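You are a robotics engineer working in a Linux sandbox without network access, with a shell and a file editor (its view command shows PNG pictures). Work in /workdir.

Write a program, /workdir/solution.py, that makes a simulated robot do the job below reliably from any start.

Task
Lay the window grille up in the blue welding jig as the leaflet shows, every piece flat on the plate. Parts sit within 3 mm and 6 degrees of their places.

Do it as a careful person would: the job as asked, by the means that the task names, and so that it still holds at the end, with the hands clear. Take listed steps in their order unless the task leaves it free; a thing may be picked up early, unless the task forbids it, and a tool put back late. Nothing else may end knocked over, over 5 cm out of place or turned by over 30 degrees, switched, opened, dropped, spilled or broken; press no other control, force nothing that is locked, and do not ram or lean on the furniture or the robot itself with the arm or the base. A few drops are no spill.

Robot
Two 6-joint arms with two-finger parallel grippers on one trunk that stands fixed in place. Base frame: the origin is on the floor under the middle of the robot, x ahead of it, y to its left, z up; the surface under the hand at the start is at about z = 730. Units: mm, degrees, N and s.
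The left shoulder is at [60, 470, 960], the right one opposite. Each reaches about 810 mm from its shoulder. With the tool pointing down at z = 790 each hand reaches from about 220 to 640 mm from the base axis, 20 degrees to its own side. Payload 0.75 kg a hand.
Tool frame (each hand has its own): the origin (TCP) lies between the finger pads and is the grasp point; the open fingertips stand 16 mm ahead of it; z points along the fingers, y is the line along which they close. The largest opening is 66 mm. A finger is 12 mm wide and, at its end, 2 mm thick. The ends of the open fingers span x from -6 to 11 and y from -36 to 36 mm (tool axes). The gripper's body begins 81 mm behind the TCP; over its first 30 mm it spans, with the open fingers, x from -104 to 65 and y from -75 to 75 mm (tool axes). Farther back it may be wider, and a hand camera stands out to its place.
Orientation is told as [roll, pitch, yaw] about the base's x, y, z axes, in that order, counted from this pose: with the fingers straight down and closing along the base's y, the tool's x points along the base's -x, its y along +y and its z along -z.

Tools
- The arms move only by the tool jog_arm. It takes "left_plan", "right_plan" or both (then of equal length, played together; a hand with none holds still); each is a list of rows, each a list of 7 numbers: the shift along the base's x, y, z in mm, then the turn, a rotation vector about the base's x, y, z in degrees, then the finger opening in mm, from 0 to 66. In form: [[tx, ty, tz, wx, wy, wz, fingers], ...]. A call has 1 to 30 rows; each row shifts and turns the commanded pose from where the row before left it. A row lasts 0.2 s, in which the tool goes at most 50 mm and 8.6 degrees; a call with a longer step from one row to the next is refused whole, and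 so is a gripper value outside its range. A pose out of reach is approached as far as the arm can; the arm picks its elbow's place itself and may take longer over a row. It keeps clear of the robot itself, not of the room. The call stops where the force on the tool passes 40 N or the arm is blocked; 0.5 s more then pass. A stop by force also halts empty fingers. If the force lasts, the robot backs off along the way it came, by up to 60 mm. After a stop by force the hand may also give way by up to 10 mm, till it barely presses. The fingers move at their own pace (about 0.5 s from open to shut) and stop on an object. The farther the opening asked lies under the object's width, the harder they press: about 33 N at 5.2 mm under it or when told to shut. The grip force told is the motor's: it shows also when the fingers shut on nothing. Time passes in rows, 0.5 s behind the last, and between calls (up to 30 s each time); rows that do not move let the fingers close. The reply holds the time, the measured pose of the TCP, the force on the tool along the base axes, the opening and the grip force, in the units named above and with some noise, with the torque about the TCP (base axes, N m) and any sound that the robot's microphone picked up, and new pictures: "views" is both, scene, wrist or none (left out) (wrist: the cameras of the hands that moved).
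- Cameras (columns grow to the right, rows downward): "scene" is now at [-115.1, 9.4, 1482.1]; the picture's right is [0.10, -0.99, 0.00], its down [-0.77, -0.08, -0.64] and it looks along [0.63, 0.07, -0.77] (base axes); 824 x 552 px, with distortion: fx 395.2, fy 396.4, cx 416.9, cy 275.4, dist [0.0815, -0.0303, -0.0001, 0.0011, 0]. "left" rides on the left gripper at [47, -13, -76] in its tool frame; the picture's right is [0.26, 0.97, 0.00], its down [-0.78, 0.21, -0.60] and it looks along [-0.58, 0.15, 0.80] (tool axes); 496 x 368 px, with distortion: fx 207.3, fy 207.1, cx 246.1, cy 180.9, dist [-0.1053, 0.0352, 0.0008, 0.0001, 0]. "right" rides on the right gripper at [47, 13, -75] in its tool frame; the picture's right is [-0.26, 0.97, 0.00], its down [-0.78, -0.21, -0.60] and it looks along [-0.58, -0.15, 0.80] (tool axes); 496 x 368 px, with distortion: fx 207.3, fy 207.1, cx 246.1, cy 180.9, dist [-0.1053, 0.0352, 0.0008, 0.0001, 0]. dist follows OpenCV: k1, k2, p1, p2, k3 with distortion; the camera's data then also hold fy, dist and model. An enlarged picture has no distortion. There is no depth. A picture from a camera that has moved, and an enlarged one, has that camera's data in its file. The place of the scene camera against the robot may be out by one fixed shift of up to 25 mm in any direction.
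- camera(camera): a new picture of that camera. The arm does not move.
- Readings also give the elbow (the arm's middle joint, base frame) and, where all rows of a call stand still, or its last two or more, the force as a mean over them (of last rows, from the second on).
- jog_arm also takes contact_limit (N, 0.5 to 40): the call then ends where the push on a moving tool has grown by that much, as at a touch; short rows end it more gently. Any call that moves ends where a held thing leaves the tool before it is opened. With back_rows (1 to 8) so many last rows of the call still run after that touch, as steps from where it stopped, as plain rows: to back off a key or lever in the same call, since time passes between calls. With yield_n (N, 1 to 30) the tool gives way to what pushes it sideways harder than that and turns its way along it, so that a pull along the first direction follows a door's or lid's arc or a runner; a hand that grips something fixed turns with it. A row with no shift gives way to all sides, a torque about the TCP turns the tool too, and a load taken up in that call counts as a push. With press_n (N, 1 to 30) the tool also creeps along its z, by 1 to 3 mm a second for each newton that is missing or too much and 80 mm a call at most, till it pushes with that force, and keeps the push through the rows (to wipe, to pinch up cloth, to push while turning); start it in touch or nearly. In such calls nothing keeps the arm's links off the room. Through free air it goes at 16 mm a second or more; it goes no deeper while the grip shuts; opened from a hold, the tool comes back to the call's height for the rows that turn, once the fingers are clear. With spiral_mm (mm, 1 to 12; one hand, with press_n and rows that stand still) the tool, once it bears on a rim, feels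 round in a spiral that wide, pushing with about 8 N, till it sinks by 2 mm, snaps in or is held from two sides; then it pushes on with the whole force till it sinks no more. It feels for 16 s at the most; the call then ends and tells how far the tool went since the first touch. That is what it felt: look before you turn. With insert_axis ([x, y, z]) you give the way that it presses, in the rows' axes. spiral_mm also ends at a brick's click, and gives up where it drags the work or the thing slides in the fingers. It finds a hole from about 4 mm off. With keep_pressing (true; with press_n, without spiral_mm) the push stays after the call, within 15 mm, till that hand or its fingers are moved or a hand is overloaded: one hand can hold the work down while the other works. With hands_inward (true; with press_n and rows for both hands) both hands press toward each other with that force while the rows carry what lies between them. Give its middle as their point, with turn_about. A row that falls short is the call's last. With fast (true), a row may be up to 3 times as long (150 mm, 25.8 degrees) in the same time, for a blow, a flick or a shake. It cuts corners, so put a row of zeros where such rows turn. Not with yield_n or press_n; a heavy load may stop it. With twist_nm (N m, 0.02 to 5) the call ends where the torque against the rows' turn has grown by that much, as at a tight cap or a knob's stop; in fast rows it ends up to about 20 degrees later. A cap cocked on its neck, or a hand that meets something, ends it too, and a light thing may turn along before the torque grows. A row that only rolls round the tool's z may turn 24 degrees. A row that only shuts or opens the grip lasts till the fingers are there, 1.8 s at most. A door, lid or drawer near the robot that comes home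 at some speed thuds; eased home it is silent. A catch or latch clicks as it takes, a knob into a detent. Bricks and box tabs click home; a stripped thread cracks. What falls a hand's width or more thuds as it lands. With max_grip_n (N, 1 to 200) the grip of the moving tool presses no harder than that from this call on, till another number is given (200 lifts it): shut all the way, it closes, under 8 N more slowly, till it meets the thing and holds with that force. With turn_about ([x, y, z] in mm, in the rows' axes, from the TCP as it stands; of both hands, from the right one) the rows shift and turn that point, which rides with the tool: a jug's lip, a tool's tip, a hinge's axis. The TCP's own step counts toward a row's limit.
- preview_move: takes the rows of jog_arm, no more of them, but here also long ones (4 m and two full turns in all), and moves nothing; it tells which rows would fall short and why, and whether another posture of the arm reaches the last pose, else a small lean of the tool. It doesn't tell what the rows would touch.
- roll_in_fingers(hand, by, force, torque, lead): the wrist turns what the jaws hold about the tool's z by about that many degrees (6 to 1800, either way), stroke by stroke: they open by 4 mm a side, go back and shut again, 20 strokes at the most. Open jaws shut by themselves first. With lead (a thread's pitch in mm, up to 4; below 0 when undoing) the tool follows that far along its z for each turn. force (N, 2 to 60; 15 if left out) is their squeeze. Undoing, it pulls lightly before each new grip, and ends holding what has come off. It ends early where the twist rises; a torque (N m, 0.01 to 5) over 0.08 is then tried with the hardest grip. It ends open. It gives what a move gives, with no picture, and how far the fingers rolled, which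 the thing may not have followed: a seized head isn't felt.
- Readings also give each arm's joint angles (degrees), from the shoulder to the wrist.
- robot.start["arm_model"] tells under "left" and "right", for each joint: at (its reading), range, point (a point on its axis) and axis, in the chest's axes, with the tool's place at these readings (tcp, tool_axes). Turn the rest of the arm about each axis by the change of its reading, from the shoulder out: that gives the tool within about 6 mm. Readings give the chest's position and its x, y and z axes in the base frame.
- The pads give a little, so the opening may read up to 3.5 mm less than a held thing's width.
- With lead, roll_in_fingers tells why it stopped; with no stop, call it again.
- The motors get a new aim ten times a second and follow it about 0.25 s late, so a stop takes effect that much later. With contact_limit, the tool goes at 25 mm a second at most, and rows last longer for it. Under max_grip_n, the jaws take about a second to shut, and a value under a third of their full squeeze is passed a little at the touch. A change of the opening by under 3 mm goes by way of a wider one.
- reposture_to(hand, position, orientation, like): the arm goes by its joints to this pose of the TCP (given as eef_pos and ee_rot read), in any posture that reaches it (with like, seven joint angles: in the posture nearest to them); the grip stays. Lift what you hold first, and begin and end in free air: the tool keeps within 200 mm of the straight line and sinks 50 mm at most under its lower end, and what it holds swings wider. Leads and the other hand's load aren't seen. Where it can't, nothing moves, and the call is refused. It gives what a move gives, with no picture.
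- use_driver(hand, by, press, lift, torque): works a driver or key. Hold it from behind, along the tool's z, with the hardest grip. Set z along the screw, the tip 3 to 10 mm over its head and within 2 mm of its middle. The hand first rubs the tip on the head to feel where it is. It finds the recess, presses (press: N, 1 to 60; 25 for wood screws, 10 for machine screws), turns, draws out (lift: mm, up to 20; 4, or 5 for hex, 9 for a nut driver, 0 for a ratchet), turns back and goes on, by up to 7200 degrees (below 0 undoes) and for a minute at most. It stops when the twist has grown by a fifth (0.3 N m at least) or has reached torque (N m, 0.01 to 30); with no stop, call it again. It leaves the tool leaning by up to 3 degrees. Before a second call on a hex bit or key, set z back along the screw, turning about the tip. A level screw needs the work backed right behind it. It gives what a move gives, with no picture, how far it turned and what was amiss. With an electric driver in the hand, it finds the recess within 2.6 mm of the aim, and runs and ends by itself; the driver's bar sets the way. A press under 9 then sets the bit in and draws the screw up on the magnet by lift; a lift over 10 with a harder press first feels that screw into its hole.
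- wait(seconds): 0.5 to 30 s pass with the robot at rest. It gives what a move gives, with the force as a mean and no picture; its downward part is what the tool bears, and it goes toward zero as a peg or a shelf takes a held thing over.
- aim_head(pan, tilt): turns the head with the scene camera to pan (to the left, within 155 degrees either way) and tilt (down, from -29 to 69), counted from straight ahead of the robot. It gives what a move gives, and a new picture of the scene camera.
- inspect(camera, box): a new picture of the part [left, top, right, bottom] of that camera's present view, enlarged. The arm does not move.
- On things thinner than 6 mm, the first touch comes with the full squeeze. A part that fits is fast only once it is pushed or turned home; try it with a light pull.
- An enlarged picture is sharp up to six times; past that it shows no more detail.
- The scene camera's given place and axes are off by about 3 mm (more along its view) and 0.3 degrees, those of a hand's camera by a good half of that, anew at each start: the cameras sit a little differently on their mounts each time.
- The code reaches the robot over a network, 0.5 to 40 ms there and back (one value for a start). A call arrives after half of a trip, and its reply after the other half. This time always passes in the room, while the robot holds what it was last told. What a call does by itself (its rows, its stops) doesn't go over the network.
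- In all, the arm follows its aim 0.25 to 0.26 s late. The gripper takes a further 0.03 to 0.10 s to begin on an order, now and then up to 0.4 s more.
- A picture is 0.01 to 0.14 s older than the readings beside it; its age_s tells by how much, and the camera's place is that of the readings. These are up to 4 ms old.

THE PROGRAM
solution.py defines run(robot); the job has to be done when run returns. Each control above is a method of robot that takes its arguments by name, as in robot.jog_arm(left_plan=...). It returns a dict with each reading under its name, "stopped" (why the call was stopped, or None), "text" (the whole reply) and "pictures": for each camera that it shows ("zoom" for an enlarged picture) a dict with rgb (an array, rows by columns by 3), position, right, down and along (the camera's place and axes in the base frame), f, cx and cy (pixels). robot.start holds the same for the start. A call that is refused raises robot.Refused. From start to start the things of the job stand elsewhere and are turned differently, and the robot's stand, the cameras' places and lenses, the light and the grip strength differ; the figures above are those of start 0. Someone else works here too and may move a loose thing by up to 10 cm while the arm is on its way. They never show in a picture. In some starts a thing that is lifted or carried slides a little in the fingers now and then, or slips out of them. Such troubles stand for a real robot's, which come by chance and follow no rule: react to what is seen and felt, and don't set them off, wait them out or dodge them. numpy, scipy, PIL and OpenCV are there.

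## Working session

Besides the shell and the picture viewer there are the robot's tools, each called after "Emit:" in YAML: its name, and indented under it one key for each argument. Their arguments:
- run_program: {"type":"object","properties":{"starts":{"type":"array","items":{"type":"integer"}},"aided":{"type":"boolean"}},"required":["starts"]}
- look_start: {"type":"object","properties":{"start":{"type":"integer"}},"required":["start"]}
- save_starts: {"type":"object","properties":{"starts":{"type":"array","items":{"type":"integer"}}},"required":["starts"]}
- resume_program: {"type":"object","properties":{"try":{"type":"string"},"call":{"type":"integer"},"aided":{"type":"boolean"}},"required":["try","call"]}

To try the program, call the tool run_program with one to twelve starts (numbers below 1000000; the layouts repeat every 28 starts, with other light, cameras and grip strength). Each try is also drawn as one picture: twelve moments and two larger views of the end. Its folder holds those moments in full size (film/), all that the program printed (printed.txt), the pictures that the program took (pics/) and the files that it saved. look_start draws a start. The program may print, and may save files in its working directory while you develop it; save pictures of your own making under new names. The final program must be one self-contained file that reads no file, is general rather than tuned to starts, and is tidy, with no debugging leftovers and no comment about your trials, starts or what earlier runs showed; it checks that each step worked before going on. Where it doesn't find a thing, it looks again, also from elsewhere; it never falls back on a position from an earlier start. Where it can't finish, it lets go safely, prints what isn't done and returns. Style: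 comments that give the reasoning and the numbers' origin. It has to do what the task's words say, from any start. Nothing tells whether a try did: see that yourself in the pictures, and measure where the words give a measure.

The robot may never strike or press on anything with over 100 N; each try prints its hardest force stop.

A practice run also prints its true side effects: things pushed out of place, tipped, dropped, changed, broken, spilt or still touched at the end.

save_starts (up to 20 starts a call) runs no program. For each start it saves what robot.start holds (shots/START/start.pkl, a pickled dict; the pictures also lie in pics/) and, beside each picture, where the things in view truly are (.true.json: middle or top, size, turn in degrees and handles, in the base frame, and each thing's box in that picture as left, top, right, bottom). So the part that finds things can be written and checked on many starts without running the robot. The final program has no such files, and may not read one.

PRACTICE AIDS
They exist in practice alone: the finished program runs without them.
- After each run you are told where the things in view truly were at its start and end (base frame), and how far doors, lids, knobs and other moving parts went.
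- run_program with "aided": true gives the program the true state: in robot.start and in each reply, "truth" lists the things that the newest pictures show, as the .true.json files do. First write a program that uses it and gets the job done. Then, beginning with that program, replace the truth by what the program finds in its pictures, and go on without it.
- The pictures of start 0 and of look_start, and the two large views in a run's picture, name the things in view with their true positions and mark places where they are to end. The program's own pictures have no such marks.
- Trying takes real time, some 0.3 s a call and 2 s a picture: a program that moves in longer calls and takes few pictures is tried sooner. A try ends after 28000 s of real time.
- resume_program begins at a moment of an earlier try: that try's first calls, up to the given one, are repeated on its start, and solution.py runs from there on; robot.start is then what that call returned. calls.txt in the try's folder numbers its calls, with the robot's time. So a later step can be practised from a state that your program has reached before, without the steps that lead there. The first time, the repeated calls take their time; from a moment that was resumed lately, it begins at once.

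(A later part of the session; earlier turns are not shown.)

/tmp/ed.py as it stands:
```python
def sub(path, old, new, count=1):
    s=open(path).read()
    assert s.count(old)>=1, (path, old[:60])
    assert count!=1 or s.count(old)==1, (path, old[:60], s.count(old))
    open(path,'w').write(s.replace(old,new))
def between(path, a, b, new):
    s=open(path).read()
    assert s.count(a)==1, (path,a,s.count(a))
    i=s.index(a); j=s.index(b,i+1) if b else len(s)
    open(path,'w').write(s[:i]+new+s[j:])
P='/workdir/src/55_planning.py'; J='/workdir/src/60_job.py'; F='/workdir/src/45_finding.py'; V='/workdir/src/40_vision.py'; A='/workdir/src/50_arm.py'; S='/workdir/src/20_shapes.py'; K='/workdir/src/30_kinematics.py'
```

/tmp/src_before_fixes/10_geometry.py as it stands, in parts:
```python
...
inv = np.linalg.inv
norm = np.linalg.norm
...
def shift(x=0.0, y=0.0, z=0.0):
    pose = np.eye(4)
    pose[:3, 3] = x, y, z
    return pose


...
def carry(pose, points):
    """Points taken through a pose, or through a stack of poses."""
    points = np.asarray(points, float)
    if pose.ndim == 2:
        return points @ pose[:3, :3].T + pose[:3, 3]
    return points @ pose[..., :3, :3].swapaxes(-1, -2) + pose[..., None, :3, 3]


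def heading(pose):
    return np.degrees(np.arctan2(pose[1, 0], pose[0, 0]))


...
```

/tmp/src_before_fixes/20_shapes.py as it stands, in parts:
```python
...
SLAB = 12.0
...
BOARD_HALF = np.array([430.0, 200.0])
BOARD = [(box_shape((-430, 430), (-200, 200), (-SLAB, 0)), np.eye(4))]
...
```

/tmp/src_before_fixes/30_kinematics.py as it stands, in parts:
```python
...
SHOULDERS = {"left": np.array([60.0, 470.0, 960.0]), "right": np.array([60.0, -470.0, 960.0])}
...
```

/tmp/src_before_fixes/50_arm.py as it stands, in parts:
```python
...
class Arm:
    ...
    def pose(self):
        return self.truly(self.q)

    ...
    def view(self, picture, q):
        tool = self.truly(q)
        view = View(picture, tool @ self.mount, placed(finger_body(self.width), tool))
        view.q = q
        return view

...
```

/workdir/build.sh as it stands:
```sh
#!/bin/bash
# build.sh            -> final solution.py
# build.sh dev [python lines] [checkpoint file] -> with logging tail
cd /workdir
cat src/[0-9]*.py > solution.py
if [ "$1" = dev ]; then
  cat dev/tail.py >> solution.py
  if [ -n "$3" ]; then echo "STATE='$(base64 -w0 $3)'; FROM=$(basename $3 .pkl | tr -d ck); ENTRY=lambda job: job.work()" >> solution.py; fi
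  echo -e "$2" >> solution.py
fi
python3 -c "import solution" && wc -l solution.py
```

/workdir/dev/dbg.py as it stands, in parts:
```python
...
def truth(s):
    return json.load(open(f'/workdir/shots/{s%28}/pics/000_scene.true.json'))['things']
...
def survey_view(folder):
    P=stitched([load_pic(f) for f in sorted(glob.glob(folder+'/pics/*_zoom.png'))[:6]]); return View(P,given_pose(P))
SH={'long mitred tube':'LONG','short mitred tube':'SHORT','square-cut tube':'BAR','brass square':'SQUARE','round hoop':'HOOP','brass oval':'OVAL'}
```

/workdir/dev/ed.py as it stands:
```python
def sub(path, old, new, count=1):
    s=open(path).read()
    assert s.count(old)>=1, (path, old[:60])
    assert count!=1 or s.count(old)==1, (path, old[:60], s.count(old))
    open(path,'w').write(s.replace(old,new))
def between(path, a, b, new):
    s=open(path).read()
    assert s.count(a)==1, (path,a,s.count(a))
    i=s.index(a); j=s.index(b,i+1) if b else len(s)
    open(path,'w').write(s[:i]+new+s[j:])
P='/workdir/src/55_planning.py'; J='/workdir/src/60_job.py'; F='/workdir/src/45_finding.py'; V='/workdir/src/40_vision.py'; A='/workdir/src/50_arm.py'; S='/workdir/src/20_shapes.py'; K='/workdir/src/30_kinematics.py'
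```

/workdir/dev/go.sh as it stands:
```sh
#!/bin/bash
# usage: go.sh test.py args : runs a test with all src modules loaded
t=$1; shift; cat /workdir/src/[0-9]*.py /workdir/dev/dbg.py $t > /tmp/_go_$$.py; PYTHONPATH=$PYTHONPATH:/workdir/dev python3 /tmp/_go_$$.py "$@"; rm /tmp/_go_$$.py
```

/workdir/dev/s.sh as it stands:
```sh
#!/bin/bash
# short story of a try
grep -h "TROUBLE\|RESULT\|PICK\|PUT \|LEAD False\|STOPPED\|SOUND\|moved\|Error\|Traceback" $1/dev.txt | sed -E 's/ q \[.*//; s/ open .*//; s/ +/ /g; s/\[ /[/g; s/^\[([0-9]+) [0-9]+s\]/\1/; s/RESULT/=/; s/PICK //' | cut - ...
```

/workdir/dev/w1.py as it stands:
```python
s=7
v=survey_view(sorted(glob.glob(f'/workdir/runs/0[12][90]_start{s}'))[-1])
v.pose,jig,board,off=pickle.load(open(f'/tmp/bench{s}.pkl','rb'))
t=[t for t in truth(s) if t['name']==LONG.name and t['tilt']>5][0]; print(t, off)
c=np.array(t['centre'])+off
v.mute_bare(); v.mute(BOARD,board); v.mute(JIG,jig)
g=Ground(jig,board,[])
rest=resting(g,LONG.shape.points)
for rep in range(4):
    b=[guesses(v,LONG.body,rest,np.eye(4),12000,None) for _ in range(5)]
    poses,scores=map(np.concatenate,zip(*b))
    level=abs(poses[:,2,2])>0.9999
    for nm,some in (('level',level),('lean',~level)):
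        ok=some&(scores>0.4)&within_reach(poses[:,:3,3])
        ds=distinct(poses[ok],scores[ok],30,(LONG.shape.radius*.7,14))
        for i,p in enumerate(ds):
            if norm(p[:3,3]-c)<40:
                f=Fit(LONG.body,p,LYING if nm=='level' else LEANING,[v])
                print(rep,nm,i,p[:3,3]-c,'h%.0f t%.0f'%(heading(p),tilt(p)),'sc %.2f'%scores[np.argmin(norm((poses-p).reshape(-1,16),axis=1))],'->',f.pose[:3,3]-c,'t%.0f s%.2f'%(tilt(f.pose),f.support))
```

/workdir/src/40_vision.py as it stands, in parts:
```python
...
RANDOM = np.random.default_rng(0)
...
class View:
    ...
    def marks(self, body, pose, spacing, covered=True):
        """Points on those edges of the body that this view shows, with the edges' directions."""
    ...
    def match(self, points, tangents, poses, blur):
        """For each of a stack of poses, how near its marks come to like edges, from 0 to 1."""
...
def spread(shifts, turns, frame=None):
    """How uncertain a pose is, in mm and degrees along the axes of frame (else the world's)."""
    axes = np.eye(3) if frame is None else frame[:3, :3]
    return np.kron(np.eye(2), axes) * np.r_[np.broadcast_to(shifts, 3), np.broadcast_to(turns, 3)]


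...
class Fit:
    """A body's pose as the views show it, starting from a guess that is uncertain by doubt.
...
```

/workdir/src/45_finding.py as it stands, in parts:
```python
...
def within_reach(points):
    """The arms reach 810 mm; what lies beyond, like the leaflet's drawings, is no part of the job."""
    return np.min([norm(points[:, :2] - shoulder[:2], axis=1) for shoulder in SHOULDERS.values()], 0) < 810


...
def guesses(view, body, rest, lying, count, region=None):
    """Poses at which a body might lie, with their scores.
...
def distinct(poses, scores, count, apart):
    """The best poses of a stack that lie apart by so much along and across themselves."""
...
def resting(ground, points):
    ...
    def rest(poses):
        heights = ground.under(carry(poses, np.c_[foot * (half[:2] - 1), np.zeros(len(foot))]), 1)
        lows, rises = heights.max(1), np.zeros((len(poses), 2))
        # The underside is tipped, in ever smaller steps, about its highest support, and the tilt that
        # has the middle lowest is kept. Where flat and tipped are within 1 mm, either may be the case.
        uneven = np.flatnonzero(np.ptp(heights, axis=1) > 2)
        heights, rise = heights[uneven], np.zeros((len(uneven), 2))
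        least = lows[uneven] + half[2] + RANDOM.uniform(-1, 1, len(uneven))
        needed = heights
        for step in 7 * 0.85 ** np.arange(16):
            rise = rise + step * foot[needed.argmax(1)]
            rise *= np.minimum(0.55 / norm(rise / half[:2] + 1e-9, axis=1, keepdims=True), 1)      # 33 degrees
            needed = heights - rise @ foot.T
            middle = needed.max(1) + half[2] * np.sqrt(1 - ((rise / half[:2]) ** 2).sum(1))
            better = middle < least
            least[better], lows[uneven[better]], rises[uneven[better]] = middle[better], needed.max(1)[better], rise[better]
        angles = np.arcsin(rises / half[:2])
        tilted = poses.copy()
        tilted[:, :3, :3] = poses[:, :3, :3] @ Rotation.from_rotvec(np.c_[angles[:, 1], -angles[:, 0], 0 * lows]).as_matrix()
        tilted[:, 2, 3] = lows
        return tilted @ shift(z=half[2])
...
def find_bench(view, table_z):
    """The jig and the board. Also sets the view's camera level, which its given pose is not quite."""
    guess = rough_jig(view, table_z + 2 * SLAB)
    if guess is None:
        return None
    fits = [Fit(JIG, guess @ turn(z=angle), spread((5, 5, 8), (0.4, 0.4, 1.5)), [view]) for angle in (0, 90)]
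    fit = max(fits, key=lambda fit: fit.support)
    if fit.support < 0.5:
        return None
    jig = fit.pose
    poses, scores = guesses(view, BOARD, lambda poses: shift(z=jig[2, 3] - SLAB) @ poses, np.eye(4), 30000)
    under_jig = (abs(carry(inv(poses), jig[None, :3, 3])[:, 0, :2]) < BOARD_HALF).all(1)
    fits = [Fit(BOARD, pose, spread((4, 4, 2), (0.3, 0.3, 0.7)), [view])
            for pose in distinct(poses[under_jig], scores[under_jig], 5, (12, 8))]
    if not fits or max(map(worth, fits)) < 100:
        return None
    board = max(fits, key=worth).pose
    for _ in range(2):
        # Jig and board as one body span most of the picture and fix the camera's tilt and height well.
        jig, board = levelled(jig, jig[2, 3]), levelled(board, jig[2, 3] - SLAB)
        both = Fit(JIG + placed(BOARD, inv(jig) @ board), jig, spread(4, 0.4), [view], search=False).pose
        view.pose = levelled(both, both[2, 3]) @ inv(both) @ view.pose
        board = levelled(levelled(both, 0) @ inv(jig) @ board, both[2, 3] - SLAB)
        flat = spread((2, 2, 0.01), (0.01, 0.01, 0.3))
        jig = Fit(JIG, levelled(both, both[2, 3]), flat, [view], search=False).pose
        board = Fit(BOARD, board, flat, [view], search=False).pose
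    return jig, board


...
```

```bash
cd /workdir; sed -i "s/t\['tilt'\]>5/t['tilt']>10/; s/range(4)/range(6)/" dev/w1.py; dev/go.sh dev/w1.py
```

```text
{'name': 'long mitred tube', 'centre': [345.0, 366.0, 748.0], 'size': [238.0, 20.0, 20.0], 'yaw': 77.0, 'tilt': 13, 'foot_top_z': [730.0, 767.0], 'box': [230, 255, 328, 295]} [-1.29  1.37 16.39]
0 lean 1 [-2.49  6.95 -3.15] h78 t33 sc 0.55 -> [ 0.11  6.25 -2.99] t37 s0.47
1 level 9 [-18.28  -0.87  -7.99] h83 t0 sc 0.44 -> [-14.64   0.93  -7.96] t0 s0.23
1 lean 1 [-2.80  3.29 -3.15] h77 t33 sc 0.52 -> [ 1.60  0.89 -3.26] t29 s0.42
2 lean 1 [-1.60  3.78 -3.15] h76 t33 sc 0.60 -> [ 2.20  3.30 -3.22] t26 s0.38
3 level 10 [-9.77  3.28 -7.99] h81 t0 sc 0.43 -> [-3.07  1.03 -7.96] t0 s0.33
3 lean 1 [-5.69 -4.90 -3.27] h77 t33 sc 0.52 -> [-0.45 -1.36 -2.58] t28 s0.43
4 level 8 [-24.72  -6.08  -7.99] h82 t0 sc 0.42 -> [-21.17  -6.96  -7.97] t0 s0.18
4 lean 1 [-4.18 -5.26 -3.15] h77 t33 sc 0.53 -> [-2.00 -0.41 -2.57] t39 s0.46
5 level 6 [-8.15  4.26 -7.99] h82 t0 sc 0.45 -> [-8.79  4.10 -8.00] t0 s0.25
5 lean 1 [-0.93  5.86 -3.09] h77 t33 sc 0.52 -> [ 2.69  5.44 -3.23] t27 s0.43
```

```bash
cd /workdir; PYTHONPATH=dev python3 - <<'EOF'
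from ed import *
sub(F,'''        needed = heights
''','''        # It may also have caught on a corner before it got that far, so the greatest tilt varies, up to 33 degrees.
        needed, steepest = heights, np.minimum(RANDOM.uniform(0.15, 0.85, (len(uneven), 1)), 0.55)
''')
sub(F,"rise *= np.minimum(0.55 / norm(rise / half[:2] + 1e-9, axis=1, keepdims=True), 1)      # 33 degrees","rise *= np.minimum(steepest / norm(rise / half[:2] + 1e-9, axis=1, keepdims=True), 1)")
EOF
dev/go.sh dev/w1.py | grep lean
```

```text
0 lean 1 [-5.87 -1.30 -1.12] h76 t24 sc 0.60 -> [-2.92 -0.62 -0.81] t16 s0.71
1 lean 1 [-0.75  0.88  0.01] h77 t20 sc 0.62 -> [-3.17 -0.71 -0.12] t16 s0.72
2 lean 0 [-3.34 -2.62 -0.10] h75 t20 sc 0.69 -> [-3.40 -0.95  0.04] t16 s0.72
2 lean 7 [-15.36   8.88  -1.54] h-107 t23 sc 0.41 -> [-20.65   5.84  -1.97] t22 s0.25
3 lean 0 [-4.51 -1.42  1.87] h75 t11 sc 0.72 -> [-4.58 -1.99  1.75] t15 s0.68
4 lean 0 [-3.90  0.59  1.90] h77 t11 sc 0.66 -> [-4.39 -1.73  1.75] t15 s0.70
5 lean 0 [-3.82  2.19  1.73] h75 t12 sc 0.73 -> [-4.29 -1.65  1.53] t15 s0.71
```

```bash
cd /workdir; cat > dev/w2.py <<'EOF'
L=[]
for s in range(28):
    for t in truth(s):
        if t['name'] in SH: L.append((round(min(norm(np.array(t['centre'][:2])-sh[:2]) for sh in SHOULDERS.values())),s,SH[t['name']],t['centre'],t['yaw']))
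for l in sorted(L)[-12:]: print(l)
print([ (s,t['centre'],t['size']) for s in (0,7,19) for t in truth(s) if 'leaflet' in t['name']])
EOF
dev/go.sh dev/w2.py; (OMP_NUM_THREADS=1 dev/go.sh dev/t1.py 32 33 35 37 40 41 1 3 7 > /tmp/a.txt 2>&1 & OMP_NUM_THREADS=1 dev/go.sh dev/t1.py 43 45 47 48 49 52 2 6 10 > /tmp/b.txt 2>&1; wait); cat /tmp/a.txt /tmp/b.txt | cut -c1-220
```

```text
(711, 16, 'BAR', [735.0, 248.0, 752.0], -77.0)
(711, 20, 'BAR', [743.0, 272.0, 752.0], -82.0)
(714, 4, 'HOOP', [762.0, -342.0, 752.0], 90.0)
(714, 15, 'HOOP', [750.0, -287.0, 752.0], 106.0)
(715, 15, 'BAR', [759.0, 321.0, 752.0], 102.0)
(718, 4, 'BAR', [724.0, 196.0, 752.0], 90.0)
(720, 12, 'OVAL', [758.0, -292.0, 752.0], 134.0)
(722, 19, 'OVAL', [768.0, -326.0, 751.0], 95.0)
(724, 14, 'HOOP', [731.0, -198.0, 752.0], -49.0)
(725, 21, 'BAR', [770.0, 322.0, 751.0], 43.0)
(728, 18, 'HOOP', [760.0, -270.0, 752.0], 57.0)
(730, 7, 'LONG', [771.0, 306.0, 751.0], -170.0)
[]
32 time 3 27 low [ 0.61  0.63  0.65] 
33 time 2 28 low [ 0.53  0.55  0.60] 
35 time 3 31 low [ 0.59  0.61  0.62] 
37 time 3 29 low [ 0.55  0.61  0.62] off OVAL [327 -23 740] e[-4  0  5] t1/0 s0.71
40 time 2 32 low [ 0.60  0.61  0.63] 
41 time 3 27 low [ 0.56  0.62  0.65] 
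1 time 2 25 low [ 0.58  0.62  0.63] off OVAL [324 -55 740] e[-4  1  5] t1/0 s0.72; off SQUARE [ 352 -303  748] e[-1  0  1] t32/27 s0.64
3 time 3 30 low [ 0.60  0.61  0.62] 
7 time 3 29 low [ 0.62  0.62  0.64] off LONG [ 771  306  751] e[ 9  3  1] t0/6 s0.65
peak MB 526.45703125
43 time 3 26 low [ 0.60  0.61  0.63] 
45 time 2 28 low [ 0.55  0.59  0.59] 
47 time 2 32 low [ 0.63  0.63  0.64] 
48 time 2 24 low [ 0.58  0.59  0.60] 
49 time 2 34 low [ 0.59  0.61  0.62] 
52 time 3 40 low [ 0.53  0.65  0.65] FALSE SQUARE [ 590 -413  740] t0 s0.60; FALSE HOOP [ 776 -235  753] t33 s0.58; FALSE HOOP [ 528 -493  740] t0 s0.51; MISSED HOOP [ 517 -484  752] t0; MISSED HOOP [ 348 -412  747] t18;
2 time 2 29 low [ 0.55  0.58  0.62] off OVAL [ 323   33  740] e[-4  0  5] t1/0 s0.71
6 time 3 28 low [ 0.57  0.59  0.60] 
10 time 3 29 low [ 0.57  0.62  0.64] 
peak MB 558.76171875
```

```bash
cd /workdir; grep -m1 survey runs/023_start52/dev.txt | cut -c1-700; python3 -c "
import cv2
im=cv2.imread('/tmp/sv52.jpg'); print(im.shape); cv2.imwrite('/tmp/x.jpg',im[:, 1150:])"
```

```text
[9 5s] survey jig [ 625.9 -108.0  770.2    0.0    0.0   91.3] 14 LONG(696,228,768 y95 t0) SHORT(410,205,768 y-90 t0) SHORT(565,205,768 y-90 t0) BAR(617,204,768 y-90 t0) BAR(498,298,768 y-66 t0) LONG(342,150,764 y-105 t14) OVAL(345,-104,766 y19 t15) HOOP(344,-415,764 y-133 t18) HOOP(579,-324,768 y-103 t0) HOOP(712,-351,768 y117 t0) HOOP(514,-487,768 y128 t0) SQUARE(576,-409,768 y168 t0) OVAL(620,-565,756 y87 t0) SQUARE(396,-288,768 y101 t0) empty 14
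(735, 2267, 3)
```

View /tmp/x.jpg

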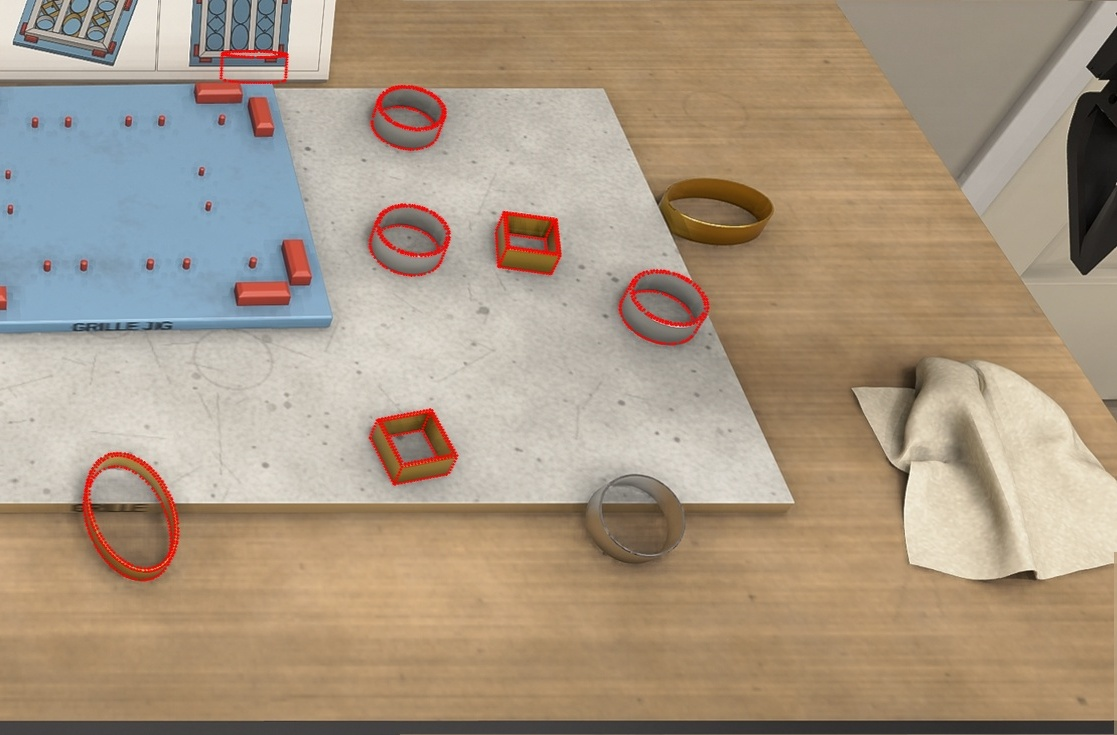

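```bash
cd /workdir; cat > dev/w3.py <<'EOF'
for s in map(int,sys.argv[1:]):
    f=sorted(glob.glob(f'/workdir/runs/0[12][90]_start{s}' if s<28 else f'/workdir/runs/*_start{s}'))[-1 if s<28 else 0]
    v=survey_view(f); p0=v.pose.copy(); out=[]
    tj=[t for t in truth(s) if t['name']=='welding jig'][0]
    for rep in range(6):
        v.pose=p0.copy()
        b=find_bench(v,730)
        if b is None: out.append('None'); continue
        jig,board=b; off=jig[:3,3]-tj['centre']
        fb=Fit(BOARD,board,spread(.1,.01),[v],search=False)
        out.append('%.0f,%.0f h%.1f s%.2f'%(*(board[:2,3]-off[:2]),heading(board)%180,fb.support))
    print(s,' | '.join(out),flush=True)
EOF
(OMP_NUM_THREADS=1 dev/go.sh dev/w3.py 32 33 35 37 40 41 43 45 47 48 49 52 > /tmp/a.txt 2>&1 & OMP_NUM_THREADS=1 dev/go.sh dev/w3.py $(seq 0 11) > /tmp/b.txt 2>&1; wait); cat /tmp/a.txt /tmp/b.txt | cut -c1-220
```

```text
32 562,-90 h89.6 s0.82 | 562,-90 h89.6 s0.82 | 562,-90 h89.6 s0.82 | 562,-90 h89.6 s0.82 | 562,-90 h89.6 s0.82 | 562,-90 h89.6 s0.82
33 562,10 h90.0 s0.80 | 562,10 h90.0 s0.80 | 562,10 h90.0 s0.80 | 562,10 h90.0 s0.80 | 562,10 h90.0 s0.80 | 562,10 h90.0 s0.80
35 562,10 h90.1 s0.84 | 562,10 h90.1 s0.84 | 562,10 h90.1 s0.84 | 562,10 h90.1 s0.84 | 562,10 h90.1 s0.84 | 562,10 h90.1 s0.84
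37 562,60 h90.1 s0.80 | 562,60 h90.1 s0.80 | 562,60 h90.1 s0.80 | 562,60 h90.1 s0.80 | 562,60 h90.1 s0.80 | 562,60 h90.1 s0.80
40 562,10 h89.8 s0.79 | 562,10 h89.8 s0.79 | 562,10 h89.8 s0.79 | 562,10 h89.8 s0.79 | 562,10 h89.8 s0.79 | 562,10 h89.8 s0.79
41 562,-40 h89.9 s0.78 | 562,-40 h89.9 s0.78 | 562,-40 h89.9 s0.78 | 562,-40 h89.9 s0.78 | 562,-40 h89.9 s0.78 | 562,-40 h89.9 s0.78
43 562,10 h90.0 s0.83 | 562,10 h90.0 s0.83 | 562,10 h90.0 s0.83 | 562,10 h90.0 s0.83 | 562,10 h90.0 s0.83 | 562,10 h90.0 s0.83
45 562,10 h89.7 s0.81 | 562,10 h89.7 s0.81 | 562,10 h89.7 s0.81 | 562,10 h89.7 s0.80 | 562,10 h89.7 s0.81 | 562,10 h89.7 s0.81
47 562,-40 h89.9 s0.82 | 562,-40 h89.9 s0.83 | 562,-40 h89.9 s0.83 | 562,-40 h89.9 s0.83 | 562,-40 h89.9 s0.83 | 562,-40 h89.9 s0.83
48 562,10 h89.9 s0.78 | 562,10 h89.9 s0.77 | 562,10 h89.9 s0.78 | 562,10 h89.9 s0.77 | 562,10 h89.9 s0.78 | 562,10 h89.9 s0.78
49 562,10 h90.1 s0.84 | 562,10 h90.1 s0.84 | 562,10 h90.1 s0.84 | 562,10 h90.1 s0.84 | 562,10 h90.1 s0.84 | 562,10 h90.1 s0.84
52 562,-90 h90.0 s0.75 | 562,-90 h90.0 s0.75 | 562,-90 h90.0 s0.74 | 562,-90 h90.0 s0.75 | 562,-90 h90.0 s0.75 | 562,-90 h90.0 s0.75
0 562,10 h90.2 s0.81 | 562,10 h90.2 s0.81 | 562,10 h90.2 s0.81 | 562,10 h90.2 s0.81 | 562,10 h90.2 s0.81 | 562,10 h90.2 s0.81
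1 562,-90 h89.9 s0.79 | 562,-90 h89.9 s0.79 | 562,-90 h89.9 s0.79 | 562,-90 h89.9 s0.79 | 562,-90 h89.9 s0.79 | 562,-90 h89.9 s0.79
2 562,10 h89.9 s0.80 | 562,10 h89.9 s0.80 | 562,10 h89.9 s0.80 | 562,10 h89.9 s0.80 | 562,10 h89.9 s0.80 | 562,10 h89.9 s0.80
3 562,60 h89.8 s0.83 | 562,60 h89.8 s0.83 | 562,60 h89.8 s0.83 | 562,60 h89.8 s0.83 | 562,60 h89.8 s0.83 | 562,60 h89.8 s0.83
4 562,-90 h89.9 s0.76 | 562,-90 h89.9 s0.76 | 562,-90 h89.9 s0.76 | 562,-90 h89.9 s0.76 | 562,-90 h89.9 s0.76 | 562,-90 h89.9 s0.76
5 562,10 h90.2 s0.80 | 562,10 h90.2 s0.79 | 562,10 h90.2 s0.79 | 562,10 h90.2 s0.79 | 562,10 h90.2 s0.80 | 562,10 h90.2 s0.80
6 562,-40 h89.9 s0.78 | 562,-40 h89.9 s0.78 | 562,-40 h89.9 s0.78 | 562,-40 h89.9 s0.78 | 562,-40 h89.9 s0.78 | 562,-40 h89.9 s0.78
7 562,10 h90.4 s0.85 | 562,10 h90.4 s0.85 | 562,10 h90.4 s0.86 | 560,189 h90.5 s0.60 | 562,10 h90.4 s0.86 | 562,10 h90.4 s0.85
8 562,10 h90.0 s0.84 | 562,10 h90.0 s0.84 | 562,10 h90.0 s0.84 | 562,10 h90.0 s0.84 | 562,10 h90.0 s0.84 | 562,10 h90.0 s0.84
9 562,60 h90.1 s0.78 | 562,60 h90.1 s0.78 | 562,104 h90.2 s0.49 | 562,60 h90.1 s0.78 | 562,60 h90.1 s0.78 | 562,60 h90.1 s0.78
10 562,-40 h90.0 s0.81 | 562,-40 h90.0 s0.81 | 562,-40 h90.0 s0.81 | 562,-40 h90.0 s0.81 | 562,-40 h90.0 s0.81 | 562,-40 h90.0 s0.81
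11 562,10 h90.0 s0.89 | 562,10 h90.0 s0.89 | 562,10 h90.0 s0.89 | 562,10 h90.0 s0.89 | 562,10 h90.0 s0.89 | 562,10 h90.0 s0.89
```

```bash
cd /workdir; PYTHONPATH=dev python3 - <<'EOF'
from ed import *
between(F,"    poses, scores = guesses(view, BOARD","    for _ in range(2):\n        # Jig and board",'''    poses, scores = guesses(view, BOARD, lambda poses: shift(z=jig[2, 3] - SLAB) @ poses, np.eye(4), 30000)
    fits = []
    for _ in range(2):
        under_jig = (abs(carry(inv(poses), jig[None, :3, 3])[:, 0, :2]) < BOARD_HALF).all(1)
        fits += [Fit(BOARD, pose, spread((4, 4, 2), (0.3, 0.3, 0.7)), [view])
                 for pose in distinct(poses[under_jig], scores[under_jig], 4, (12, 8))]
        if not fits or max(map(worth, fits)) < 100:
            return None
        # Its long edges may match while its ends do not, so it is also tried all along its length.
        board = max(fits, key=worth).pose
        poses = board @ np.array([shift(x) for x in range(-300, 300, 2)])
        scores = view.match(*view.marks(BOARD, board, 5), poses, 5)
''')
sub(F,'''    """The arms reach 810 mm; what lies beyond, like the leaflet's drawings, is no part of the job."""
    return np.min([norm(points[:, :2] - shoulder[:2], axis=1) for shoulder in SHOULDERS.values()], 0) < 810''',
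'''    """On the bench the arms reach 780 mm; what lies beyond, like the leaflet's drawings, is no part of the job."""
    return np.min([norm(points[:, :2] - shoulder[:2], axis=1) for shoulder in SHOULDERS.values()], 0) < 780''')
EOF
sed -i 's/range(6)/range(14)/; s/print(s,.*/print(s,set(o.split()[0] for o in out),flush=True)/' dev/w3.py; (OMP_NUM_THREADS=1 dev/go.sh dev/w3.py 32 52 37 45 > /tmp/a.txt 2>&1 & OMP_NUM_THREADS=1 dev/go.sh dev/w3.py 7 9 4 6 > /tmp/b.txt 2>&1; wait); cat /tmp/a.txt /tmp/b.txt | cut -c1-220; cat dev/v4.py | head -30
```

```text
32 {'562,-90'}
52 {'562,-90'}
37 {'562,60'}
45 {'562,10'}
7 {'562,10'}
9 {'562,60'}
4 {'562,-90'}
6 {'562,-40'}
import resource,tracemalloc,cProfile,pstats
def rss(l): print(l,'maxrss %d'%(resource.getrusage(0).ru_maxrss/1024),'peak %d'%(tracemalloc.get_traced_memory()[1]/1e6),'now %d'%(tracemalloc.get_traced_memory()[0]/1e6),'cpu %.1f'%time.process_time()); tracemalloc.reset_peak()
tracemalloc.start(); rss('start')
v=survey_view('runs/023_start40'); rss('view %s'%v.size)
jig,board=find_bench(v,730); rss('bench')
j=Job.__new__(Job); j.jig,j.board,j.parts,j.doubtful=jig,board,[],[]; j.arms=fake_world(12)[0]
j.search(v,[],(5,5,-200,-200)); rss('search %d'%len(j.parts))
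del v
j=load_ck(sorted(glob.glob('runs/023_start40/ck*.pkl'))[3]); g=j.ground(); rss('ground')
for k in (LONG,HOOP,OVAL):
    free_spots(k,g,j.board,j.jig,1500); rss('spots')
    o=j.onward_costs(j.arms[0],k,[s for s in SLOTS if s.kind is k],j.jig); rss('onward')
    best_pick(j.arms[1],[p for p in j.parts if p.kind is k][0],g,o); rss('pick')
```

```bash
cd /workdir; sed -i 's/j.search(v,\[\],(5,5,-200,-200))/v.mute_bare(); j.search(v,5)/' dev/v4.py; dev/go.sh dev/v4.py; ./build.sh dev; cp solution.py dev/sol_024.py
```

```text
start maxrss 108 peak 0 now 0 cpu 1.8
view [ 2263   737] maxrss 239 peak 125 now 25 cpu 2.9
bench maxrss 355 peak 174 now 65 cpu 8.0
search 14 maxrss 355 peak 142 now 67 cpu 52.7
ground maxrss 355 peak 67 now 5 cpu 52.7
spots maxrss 355 peak 74 now 20 cpu 52.9
onward maxrss 355 peak 37 now 20 cpu 53.0
pick maxrss 355 peak 29 now 20 cpu 53.0
spots maxrss 355 peak 53 now 20 cpu 53.1
onward maxrss 355 peak 63 now 20 cpu 53.3
pick maxrss 355 peak 62 now 30 cpu 53.4
spots maxrss 355 peak 71 now 30 cpu 53.5
onward maxrss 355 peak 48 now 30 cpu 53.5
pick maxrss 355 peak 56 now 30 cpu 53.6
2125 solution.py
```

Emit:
run_program:
  starts: [60,61,63,65,69]

```text
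start 60: the program ran to its end; ended at 1541 s after 960 calls; force stops 0; side effects: none; picture: runs/024_start60/film.png
truly, at the start (base frame, mm): welding jig middle [578.0, -90.0, 754.0], turned -90.0 degrees; long mitred tube middle [673.0, 207.0, 752.0], turned -90.0 degrees; long mitred tube middle [463.0, 207.0, 752.0], turned -90.0 degrees; short mitred tube middle [566.0, 235.0, 752.0], turned -97.0 degrees; short mitred tube middle [336.0, 179.0, 749.0], turned 35.0 degrees; square-cut tube middle [724.0, 196.0, 752.0], turned 90.0 degrees; square-cut tube middle [515.0, 207.0, 752.0], turned -90.0 degrees; round hoop middle [450.0, -338.0, 752.0], turned 155.0 degrees; round hoop middle [346.0, -356.0, 747.0], turned 98.0 degrees; round hoop middle [762.0, -342.0, 752.0], turned 90.0 degrees; round hoop middle [612.0, -527.0, 750.0], turned -113.0 degrees; brass square middle [369.0, -93.0, 752.0], turned -20.0 degrees; brass square middle [352.0, -428.0, 748.0], turned 62.0 degrees; brass oval middle [382.0, -194.0, 752.0], turned 123.0 degrees; brass oval middle [695.0, -436.0, 752.0], turned 100.0 degrees; white job board middle [563.0, -90.0, 736.0], turned -90.0 degrees
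truly, at the end (base frame, mm): welding jig middle [415.0, -16.0, 754.0], turned -91.0 degrees; long mitred tube middle [504.0, -19.0, 764.0], turned -91.0 degrees; long mitred tube middle [326.0, -15.0, 764.0], turned 89.0 degrees; short mitred tube middle [460.0, 253.0, 752.0], turned -91.0 degrees; short mitred tube middle [415.0, 94.0, 764.0], turned -1.0 degrees; square-cut tube middle [724.0, 196.0, 752.0], turned 90.0 degrees; square-cut tube middle [511.0, 278.0, 752.0], turned -91.0 degrees; round hoop middle [450.0, -338.0, 752.0], turned 155.0 degrees; round hoop middle [345.0, -356.0, 747.0], turned 98.0 degrees; round hoop middle [762.0, -342.0, 752.0], turned 89.0 degrees; round hoop middle [612.0, -527.0, 750.0], turned -113.0 degrees; brass square middle [391.0, -278.0, 752.0], turned -45.0 degrees; brass square middle [351.0, -428.0, 748.0], turned 62.0 degrees; brass oval middle [458.0, -428.0, 752.0], turned 119.0 degrees; brass oval middle [695.0, -436.0, 752.0], turned 100.0 degrees; cloth middle [402.0, -661.0, 741.0], its own corners [[429.0, -701.0, 731.0], [463.0, -602.0, 731.0], [326.0, -580.0, 731.0], [337.0, -721.0, 733.0]], 54% lying open
Trouble: the short mitred tube does not show in the hand
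Trouble: the arm was stopped: stopped in row 1 (left hand): the held thing left the tool; the commanded pose is now the measured one
Trouble: the short mitred tube does not show in the hand
Not done: a short mitred tube is not in its place; a square-cut tube is not in its place; a square-cut tube is not in its place; a brass square is not in its place; a brass square is not in its place; a round hoop is not in its place; a round hoop is not in its place; a round hoop is not in its place; a round hoop is not in its place; a brass oval is not in its place; a brass oval is not in its place
calls 960 time 1540 real 1707

start 61: the program ran to its end; ended at 1784 s after 1075 calls; force stops 0; side effects: none; picture: runs/024_start61/film.png
truly, at the start (base frame, mm): welding jig middle [578.0, 10.0, 754.0], turned -90.0 degrees; long mitred tube middle [734.0, 261.0, 752.0], turned -93.0 degrees; long mitred tube middle [463.0, 307.0, 752.0], turned -90.0 degrees; short mitred tube middle [568.0, 307.0, 752.0], turned -90.0 degrees; short mitred tube middle [335.0, 123.0, 740.0], turned 86.0 degrees; square-cut tube middle [631.0, 352.0, 752.0], turned -70.0 degrees; square-cut tube middle [342.0, 325.0, 749.0], turned 30.0 degrees; round hoop middle [627.0, -462.0, 740.0], turned -85.0 degrees; round hoop middle [337.0, -268.0, 740.0], turned 8.0 degrees; round hoop middle [748.0, -309.0, 752.0], turned -37.0 degrees; round hoop middle [531.0, -350.0, 752.0], turned 42.0 degrees; brass square middle [437.0, -271.0, 752.0], turned 118.0 degrees; brass square middle [394.0, -355.0, 752.0], turned -144.0 degrees; brass oval middle [629.0, -223.0, 752.0], turned -27.0 degrees; brass oval middle [384.0, -94.0, 752.0], turned 141.0 degrees; white job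 board middle [563.0, 10.0, 736.0], turned -90.0 degrees
truly, at the end (base frame, mm): welding jig middle [417.0, 7.0, 754.0], turned -90.0 degrees; long mitred tube middle [506.0, 4.0, 764.0], turned 90.0 degrees; long mitred tube middle [328.0, 7.0, 764.0], turned 90.0 degrees; short mitred tube middle [416.0, 116.0, 764.0], turned 0.0 degrees; short mitred tube middle [548.0, 295.0, 752.0], turned 120.0 degrees; square-cut tube middle [631.0, 352.0, 752.0], turned -70.0 degrees; square-cut tube middle [342.0, 325.0, 749.0], turned 30.0 degrees; round hoop middle [627.0, -462.0, 740.0], turned -85.0 degrees; round hoop middle [337.0, -268.0, 740.0], turned 8.0 degrees; round hoop middle [748.0, -309.0, 752.0], turned -37.0 degrees; round hoop middle [531.0, -350.0, 752.0], turned 42.0 degrees; brass square middle [437.0, -271.0, 752.0], turned 118.0 degrees; brass square middle [394.0, -355.0, 752.0], turned -144.0 degrees; brass oval middle [629.0, -223.0, 752.0], turned -27.0 degrees; brass oval middle [511.0, -234.0, 752.0], turned 120.0 degrees; cloth middle [402.0, -561.0, 741.0], its own corners [[429.0, -601.0, 731.0], [463.0, -502.0, 731.0], [326.0, -480.0, 731.0], [337.0, -621.0, 733.0]], 54% lying open
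Trouble: the long mitred tube does not show in the hand
Trouble: the arm was stopped: stopped in row 1 (left hand): the held thing left the tool; the commanded pose is now the measured one
Trouble: the long mitred tube does not show in the hand
Trouble: the arm was stopped: stopped in row 8 (left hand): the held thing left the tool; the commanded pose is now the measured one
Trouble: the long mitred tube does not show in the hand
Trouble: the long mitred tube is not where it was
Trouble: the arm was stopped: stopped in row 15 (left hand): the held thing left the tool; the commanded pose is now the measured one
Trouble: the long mitred tube is not under the hand
Trouble: the arm was stopped: stopped in row 8 (left hand): the held thing left the tool; the commanded pose is now the measured one
Not done: a short mitred tube is not in its place; a square-cut tube is not in its place; a square-cut tube is not in its place; a brass square is not in its place; a brass square is not in its place; a round hoop is not in its place; a round hoop is not in its place; a round hoop is not in its place; a round hoop is not in its place; a brass oval is not in its place; a brass oval is not in its place
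calls 1075 time 1784 real 1950

start 63: the program ran to its end; ended at 1123 s after 697 calls; force stops 0; side effects: none; picture: runs/024_start63/film.png
truly, at the start (base frame, mm): welding jig middle [578.0, 10.0, 754.0], turned -90.0 degrees; long mitred tube middle [771.0, 306.0, 751.0], turned -170.0 degrees; long mitred tube middle [345.0, 366.0, 748.0], turned 77.0 degrees; short mitred tube middle [555.0, 189.0, 752.0], turned 177.0 degrees; short mitred tube middle [408.0, -14.0, 752.0], turned -98.0 degrees; square-cut tube middle [620.0, 307.0, 752.0], turned -90.0 degrees; square-cut tube middle [499.0, 326.0, 752.0], turned -104.0 degrees; round hoop middle [331.0, -51.0, 740.0], turned 32.0 degrees; round hoop middle [427.0, -381.0, 752.0], turned -88.0 degrees; round hoop middle [498.0, -186.0, 752.0], turned -93.0 degrees; round hoop middle [650.0, -182.0, 752.0], turned -66.0 degrees; brass square middle [391.0, -183.0, 752.0], turned -1.0 degrees; brass square middle [545.0, -306.0, 752.0], turned -7.0 degrees; brass oval middle [401.0, -279.0, 752.0], turned 79.0 degrees; brass oval middle [699.0, -359.0, 752.0], turned 66.0 degrees; white job board middle [563.0, 10.0, 736.0], turned -90.0 degrees
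truly, at the end (base frame, mm): welding jig middle [576.0, 11.0, 754.0], turned -90.0 degrees; long mitred tube middle [665.0, 9.0, 764.0], turned -90.0 degrees; long mitred tube middle [487.0, 10.0, 764.0], turned 90.0 degrees; short mitred tube middle [575.0, 120.0, 764.0], turned 0.0 degrees; short mitred tube middle [575.0, -99.0, 764.0], turned 180.0 degrees; square-cut tube middle [576.0, -26.0, 764.0], turned 0.0 degrees; square-cut tube middle [576.0, 47.0, 764.0], turned 180.0 degrees; round hoop middle [628.0, -63.0, 764.0], turned -50.0 degrees; round hoop middle [522.0, -62.0, 764.0], turned -89.0 degrees; round hoop middle [523.0, 83.0, 764.0], turned -72.0 degrees; round hoop middle [627.0, 84.0, 764.0], turned -53.0 degrees; brass square middle [574.0, -63.0, 764.0], turned 46.0 degrees; brass square middle [575.0, 84.0, 764.0], turned -44.0 degrees; brass oval middle [536.0, 10.0, 764.0], turned -91.0 degrees; brass oval middle [616.0, 10.0, 764.0], turned 90.0 degrees; cloth middle [402.0, -561.0, 741.0], its own corners [[429.0, -601.0, 731.0], [463.0, -502.0, 731.0], [326.0, -480.0, 731.0], [337.0, -621.0, 733.0]], 54% lying open
Trouble: the brass square is not under the hand
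The grille is laid up.
calls 697 time 1121 real 1299

start 65: the program ran to its end; ended at 1372 s after 869 calls; force stops 0; side effects: none; picture: runs/024_start65/film.png
truly, at the start (base frame, mm): welding jig middle [578.0, 60.0, 754.0], turned -90.0 degrees; long mitred tube middle [659.0, 376.0, 752.0], turned 89.0 degrees; long mitred tube middle [304.0, 334.0, 740.0], turned -108.0 degrees; short mitred tube middle [568.0, 357.0, 752.0], turned -90.0 degrees; short mitred tube middle [413.0, 357.0, 752.0], turned -90.0 degrees; square-cut tube middle [459.0, 424.0, 752.0], turned -97.0 degrees; square-cut tube middle [515.0, 357.0, 752.0], turned -90.0 degrees; round hoop middle [381.0, 86.0, 752.0], turned -12.0 degrees; round hoop middle [454.0, -365.0, 752.0], turned -171.0 degrees; round hoop middle [384.0, -118.0, 752.0], turned -133.0 degrees; round hoop middle [675.0, -128.0, 752.0], turned 101.0 degrees; brass square middle [450.0, -230.0, 752.0], turned 17.0 degrees; brass square middle [384.0, -308.0, 752.0], turned -60.0 degrees; brass oval middle [327.0, -23.0, 740.0], turned -123.0 degrees; brass oval middle [592.0, -337.0, 752.0], turned 34.0 degrees; white job board middle [563.0, 60.0, 736.0], turned -90.0 degrees
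truly, at the end (base frame, mm): welding jig middle [575.0, 61.0, 754.0], turned -89.0 degrees; long mitred tube middle [664.0, 62.0, 764.0], turned -89.0 degrees; long mitred tube middle [486.0, 60.0, 764.0], turned 91.0 degrees; short mitred tube middle [573.0, 171.0, 764.0], turned 1.0 degrees; short mitred tube middle [576.0, -48.0, 764.0], turned -180.0 degrees; square-cut tube middle [574.0, 98.0, 764.0], turned -179.0 degrees; square-cut tube middle [575.0, 24.0, 764.0], turned 1.0 degrees; round hoop middle [521.0, 134.0, 764.0], turned 25.0 degrees; round hoop middle [524.0, -12.0, 764.0], turned -160.0 degrees; round hoop middle [628.0, -11.0, 764.0], turned 166.0 degrees; round hoop middle [626.0, 135.0, 764.0], turned 133.0 degrees; brass square middle [576.0, -12.0, 764.0], turned 47.0 degrees; brass square middle [574.0, 134.0, 764.0], turned 135.0 degrees; brass oval middle [536.0, 60.0, 764.0], turned -90.0 degrees; brass oval middle [615.0, 62.0, 764.0], turned 91.0 degrees; cloth middle [402.0, -511.0, 741.0], its own corners [[429.0, -551.0, 731.0], [463.0, -452.0, 731.0], [326.0, -430.0, 731.0], [337.0, -571.0, 733.0]], 54% lying open
Trouble: the long mitred tube is not where it was
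Trouble: the long mitred tube does not go into its place
Trouble: the arm was stopped: stopped in row 7 (right hand): the held thing left the tool; the commanded pose is now the measured one
The grille is laid up.
calls 869 time 1370 real 1482

start 69: the program ran to its end; ended at 1237 s after 754 calls; force stops 0; side effects: none; picture: runs/024_start69/film.png
truly, at the start (base frame, mm): welding jig middle [607.0, -56.0, 754.0], turned -175.0 degrees; long mitred tube middle [673.0, 257.0, 752.0], turned -90.0 degrees; long mitred tube middle [463.0, 257.0, 752.0], turned -90.0 degrees; short mitred tube middle [568.0, 257.0, 752.0], turned -90.0 degrees; short mitred tube middle [352.0, 321.0, 750.0], turned 71.0 degrees; square-cut tube middle [620.0, 257.0, 752.0], turned -90.0 degrees; square-cut tube middle [515.0, 257.0, 752.0], turned -90.0 degrees; round hoop middle [371.0, 44.0, 752.0], turned -126.0 degrees; round hoop middle [377.0, -221.0, 752.0], turned 42.0 degrees; round hoop middle [507.0, -420.0, 752.0], turned -71.0 degrees; round hoop middle [638.0, -478.0, 749.0], turned 49.0 degrees; brass square middle [501.0, -247.0, 752.0], turned -175.0 degrees; brass square middle [356.0, -346.0, 750.0], turned -117.0 degrees; brass oval middle [372.0, -67.0, 752.0], turned -71.0 degrees; brass oval middle [701.0, -284.0, 752.0], turned 6.0 degrees; white job board middle [563.0, -40.0, 736.0], turned -90.0 degrees
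truly, at the end (base frame, mm): welding jig middle [604.0, -53.0, 754.0], turned -175.0 degrees; long mitred tube middle [612.0, -142.0, 764.0], turned -175.0 degrees; long mitred tube middle [594.0, 36.0, 764.0], turned 5.0 degrees; short mitred tube middle [495.0, -64.0, 764.0], turned 95.0 degrees; short mitred tube middle [713.0, -43.0, 764.0], turned -85.0 degrees; square-cut tube middle [641.0, -50.0, 764.0], turned -85.0 degrees; square-cut tube middle [567.0, -56.0, 764.0], turned -85.0 degrees; round hoop middle [672.0, 6.0, 764.0], turned -93.0 degrees; round hoop middle [536.0, -112.0, 764.0], turned 32.0 degrees; round hoop middle [682.0, -99.0, 764.0], turned -6.0 degrees; round hoop middle [526.0, -7.0, 764.0], turned 147.0 degrees; brass square middle [531.0, -59.0, 764.0], turned -127.0 degrees; brass square middle [677.0, -47.0, 764.0], turned 141.0 degrees; brass oval middle [608.0, -92.0, 764.0], turned 4.0 degrees; brass oval middle [600.0, -13.0, 764.0], turned -177.0 degrees; cloth middle [402.0, -611.0, 741.0], its own corners [[429.0, -651.0, 731.0], [463.0, -552.0, 731.0], [326.0, -530.0, 731.0], [337.0, -671.0, 733.0]], 54% lying open
Trouble: the arm was stopped: stopped in row 7 (left hand): the held thing left the tool; the commanded pose is now the measured one
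Trouble: the fingers do not get down beside the long mitred tube
Trouble: the short mitred tube is not where it was
The grille is laid up.
calls 754 time 1235 real 1390
```

```bash
cd /workdir; dev/s.sh runs/024_start60 120 | cut -c1-130 | head -70
```

```text
40 left LONG(476,209,767 y-90 t0) roll 0 lean 5 w20
62 PUT LONG(457,441,755 y-30 t0)
72 left BAR(528,208,767 y90 t0) roll 0 lean 5 w20
89 PUT BAR(524,280,767 y90 t0)
99 left SHORT(349,180,763 y35 t7) roll 0 lean 5 w20
116 PUT SHORT(426,273,767 y60 t0)
126 right OVAL(395,-193,767 y33 t0) roll 0 lean 5 w52
144 PUT OVAL(470,-427,767 y30 t0)
153 right SQUARE(382,-92,767 y161 t2) roll 0 lean 5 w38
167 PUT SQUARE(404,-274,767 y135 t0)
196 moved [427.9 -12.7 768.5 0.1 0.1 90.3]
207 left LONG(455,442,755 y-30 t0) roll 0 lean 5 w20
238 = LONG ok [0.2 0.0 -0.5] [0.0 -0.2 -0.6]
238 left LONG(685,208,767 y-90 t0) roll -15 lean 25 w20
257 PUT LONG(634,242,767 y-91 t0)
267 left LONG(633,240,767 y-91 t0) roll 0 lean -35 w20
299 = LONG ok [0.7 0.3 0.0] [-0.7 0.2 -0.2]
299 left SHORT(426,271,767 y60 t0) roll 0 lean 5 w20
338 = SHORT ok [1.0 0.1 -0.1] [0.1 1.0 -0.3]
338 left SHORT(579,237,767 y-98 t0) roll 0 lean 5 w20
357 PUT SHORT(598,244,767 y-91 t0)
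367 left SHORT(600,246,767 y-91 t0) roll 0 lean 5 w20
384 PUT SHORT(570,263,767 y-91 t0)
394 left SHORT(572,264,767 y-91 t0) roll 0 lean 5 w20
411 PUT SHORT(467,250,767 y-91 t0)
421 left SHORT(470,249,767 y-91 t0) roll 0 lean 5 w20
440 PUT SHORT(476,257,767 y-91 t0)
450 left SHORT(477,259,767 y-91 t0) roll 0 lean 5 w20
467 PUT SHORT(418,256,767 y-106 t0)
477 left SHORT(421,257,767 y-106 t0) roll 0 lean 5 w20
493 PUT SHORT(429,249,767 y-106 t0)
502 left SHORT(431,248,767 y-105 t0) roll 0 lean 5 w20
520 PUT SHORT(437,255,767 y-106 t0)
529 left SHORT(439,254,767 y-106 t0) roll 0 lean 5 w20
546 PUT SHORT(409,248,767 y-106 t0)
555 left SHORT(411,248,767 y-106 t0) roll 0 lean 5 w20
574 PUT SHORT(430,241,767 y-121 t0)
583 left SHORT(432,241,767 y-121 t0) roll 0 lean 5 w20
603 PUT SHORT(428,247,767 y-121 t0)
613 left SHORT(430,246,767 y-121 t0) roll 0 lean 5 w20
631 PUT SHORT(434,250,767 y-121 t0)
640 left SHORT(439,248,767 y-121 t0) roll 0 lean 5 w20
657 PUT SHORT(426,266,767 y-106 t0)
666 left SHORT(428,266,767 y-106 t0) roll 0 lean 5 w20
684 PUT SHORT(445,266,767 y-106 t0)
693 left SHORT(448,266,767 y-105 t1) roll 0 lean 5 w20
709 PUT SHORT(438,270,767 y-91 t0)
718 left SHORT(439,270,767 y-91 t1) roll 0 lean 5 w20
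730 TROUBLE the short mitred tube does not show in the hand
732 STOPPED jog_arm stopped in row 1 (left hand): the held thing left the tool; the commanded pose is now the measured o
732 TROUBLE the arm was stopped: stopped in row 1 (left hand): the held thing left the tool; the commanded pose is now t
737 TROUBLE the short mitred tube does not show in the hand
739 TROUBLE the short mitred tube does not show in the hand
748 left SHORT(439,268,767 y-90 t0) roll 0 lean 5 w20
766 PUT SHORT(453,257,767 y-91 t0)
775 left SHORT(453,258,767 y-90 t0) roll 0 lean 5 w20
791 PUT SHORT(438,254,767 y-91 t0)
800 left SHORT(439,255,767 y-91 t0) roll 0 lean 5 w20
817 PUT SHORT(456,271,767 y-91 t0)
826 left SHORT(459,270,768 y-91 t1) roll 0 lean 5 w20
843 PUT SHORT(462,259,767 y-91 t0)
852 left SHORT(464,259,768 y-91 t1) roll 0 lean 5 w20
869 PUT SHORT(467,268,767 y-91 t0)
879 left SHORT(468,269,767 y-91 t1) roll 0 lean 5 w20
897 PUT SHORT(480,263,767 y-91 t0)
907 left SHORT(483,264,767 y-91 t0) roll 0 lean 5 w20
924 PUT SHORT(463,264,767 y-91 t0)
934 left SHORT(464,268,768 y-91 t1) roll 0 lean 5 w20
950 PUT SHORT(470,253,767 y-91 t0)
```

```bash
cd /workdir; grep -h "slots" runs/024_start6[359]/dev.txt | sed -E 's/ +/ /g' | cut -c1-80 | head -40 | tr '\n' ';'; grep -c CLOSER runs/024_start*/dev.txt
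```

```text
[10 5s] slots [ 29 7 9 9 7 7 5 4 11 2 9 3 2 1];[68 155s] slots [ 30 10 9 8 3 7 5 4 11 2 9 3 2 1];[96 218s] slots [ 30 8 9 9 7 7 5 4 11 2 9 3 3 1];[125 274s] slots [ 13 7 11 13 6 6 5 4 6 2 7 2 4 1];[188 360s] slots [ 11 19 25 13 17 4 4 6 5 5 6 4 4];[370 635s] slots [ 8 7 20 20 26 22 26 18];[552 902s] slots [ 24 22 21];[632 1017s] slots [ 22];[666 1067s] slots [];[697 1121s] slots [];[10 5s] slots [ 34 7 17 11 7 4 5 4 11 2 9 3 4 1];[68 162s] slots [ 34 11 18 11 7 5 5 4 12 2 9 3 3 1];[95 213s] slots [ 35 10 14 11 6 4 5 4 11 2 9 3 4 1];[122 258s] slots [ 34 11 14 11 2 5 5 4 11 2 9 3 3 1];[156 319s] slots [ 12 10 9 11 8 7 5 5 7 2 7 2 3 1];[170 344s] slots [ 15 14 9 12 5 6 5 5 6 2 7 2 3 1];[199 396s] slots [ 13 11 14 12 8 8 5 5 6 2 7 2 4 1];[269 498s] slots [ 12 23 9 5 4 5 5 7 6 7 6 4 2];[358 604s] slots [ 15 22 9 6 4 5 5 6 5 7 4 4 2];[457 750s] slots [ 34 14 15 5 6 16 6 22 15 12 2];[484 791s] slots [ 34 15 15 5 5 16 6 22 17 11 2];[799 1265s] slots [ 28];[834 1315s] slots [];[869 1370s] slots [];[10 5s] slots [ 10 20 11 25 15 20 2 2 3 4 7 9 3 5];[66 153s] slots [ 12 21 14 24 16 24 3 2 3 4 7 9 4 5];[89 191s] slots [ 12 20 12 26 19 18 3 2 3 4 7 9 3 5];[115 227s] slots [ 12 18 12 25 18 19 2 2 3 4 7 9 4 5];[147 283s] slots [ 11 15 12 13 12 10 4 5 3 2 7 5 2 3];[249 421s] slots [ 12 10 15 10 18 4 5 3 10 5 7 2 8];[279 480s] slots [ 8 24 15 17 10 5 8 3 15 6 18 2 6];[363 606s] slots [ 73 21 24 22 6 5 13 14 11 10 10 10];[682 1099s] slots [ 25];[715 1156s] slots [ 67];[754 1235s] slots [];runs/024_start60/dev.txt:0
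runs/024_start61/dev.txt:0
runs/024_start63/dev.txt:0
runs/024_start65/dev.txt:0
runs/024_start69/dev.txt:2
```

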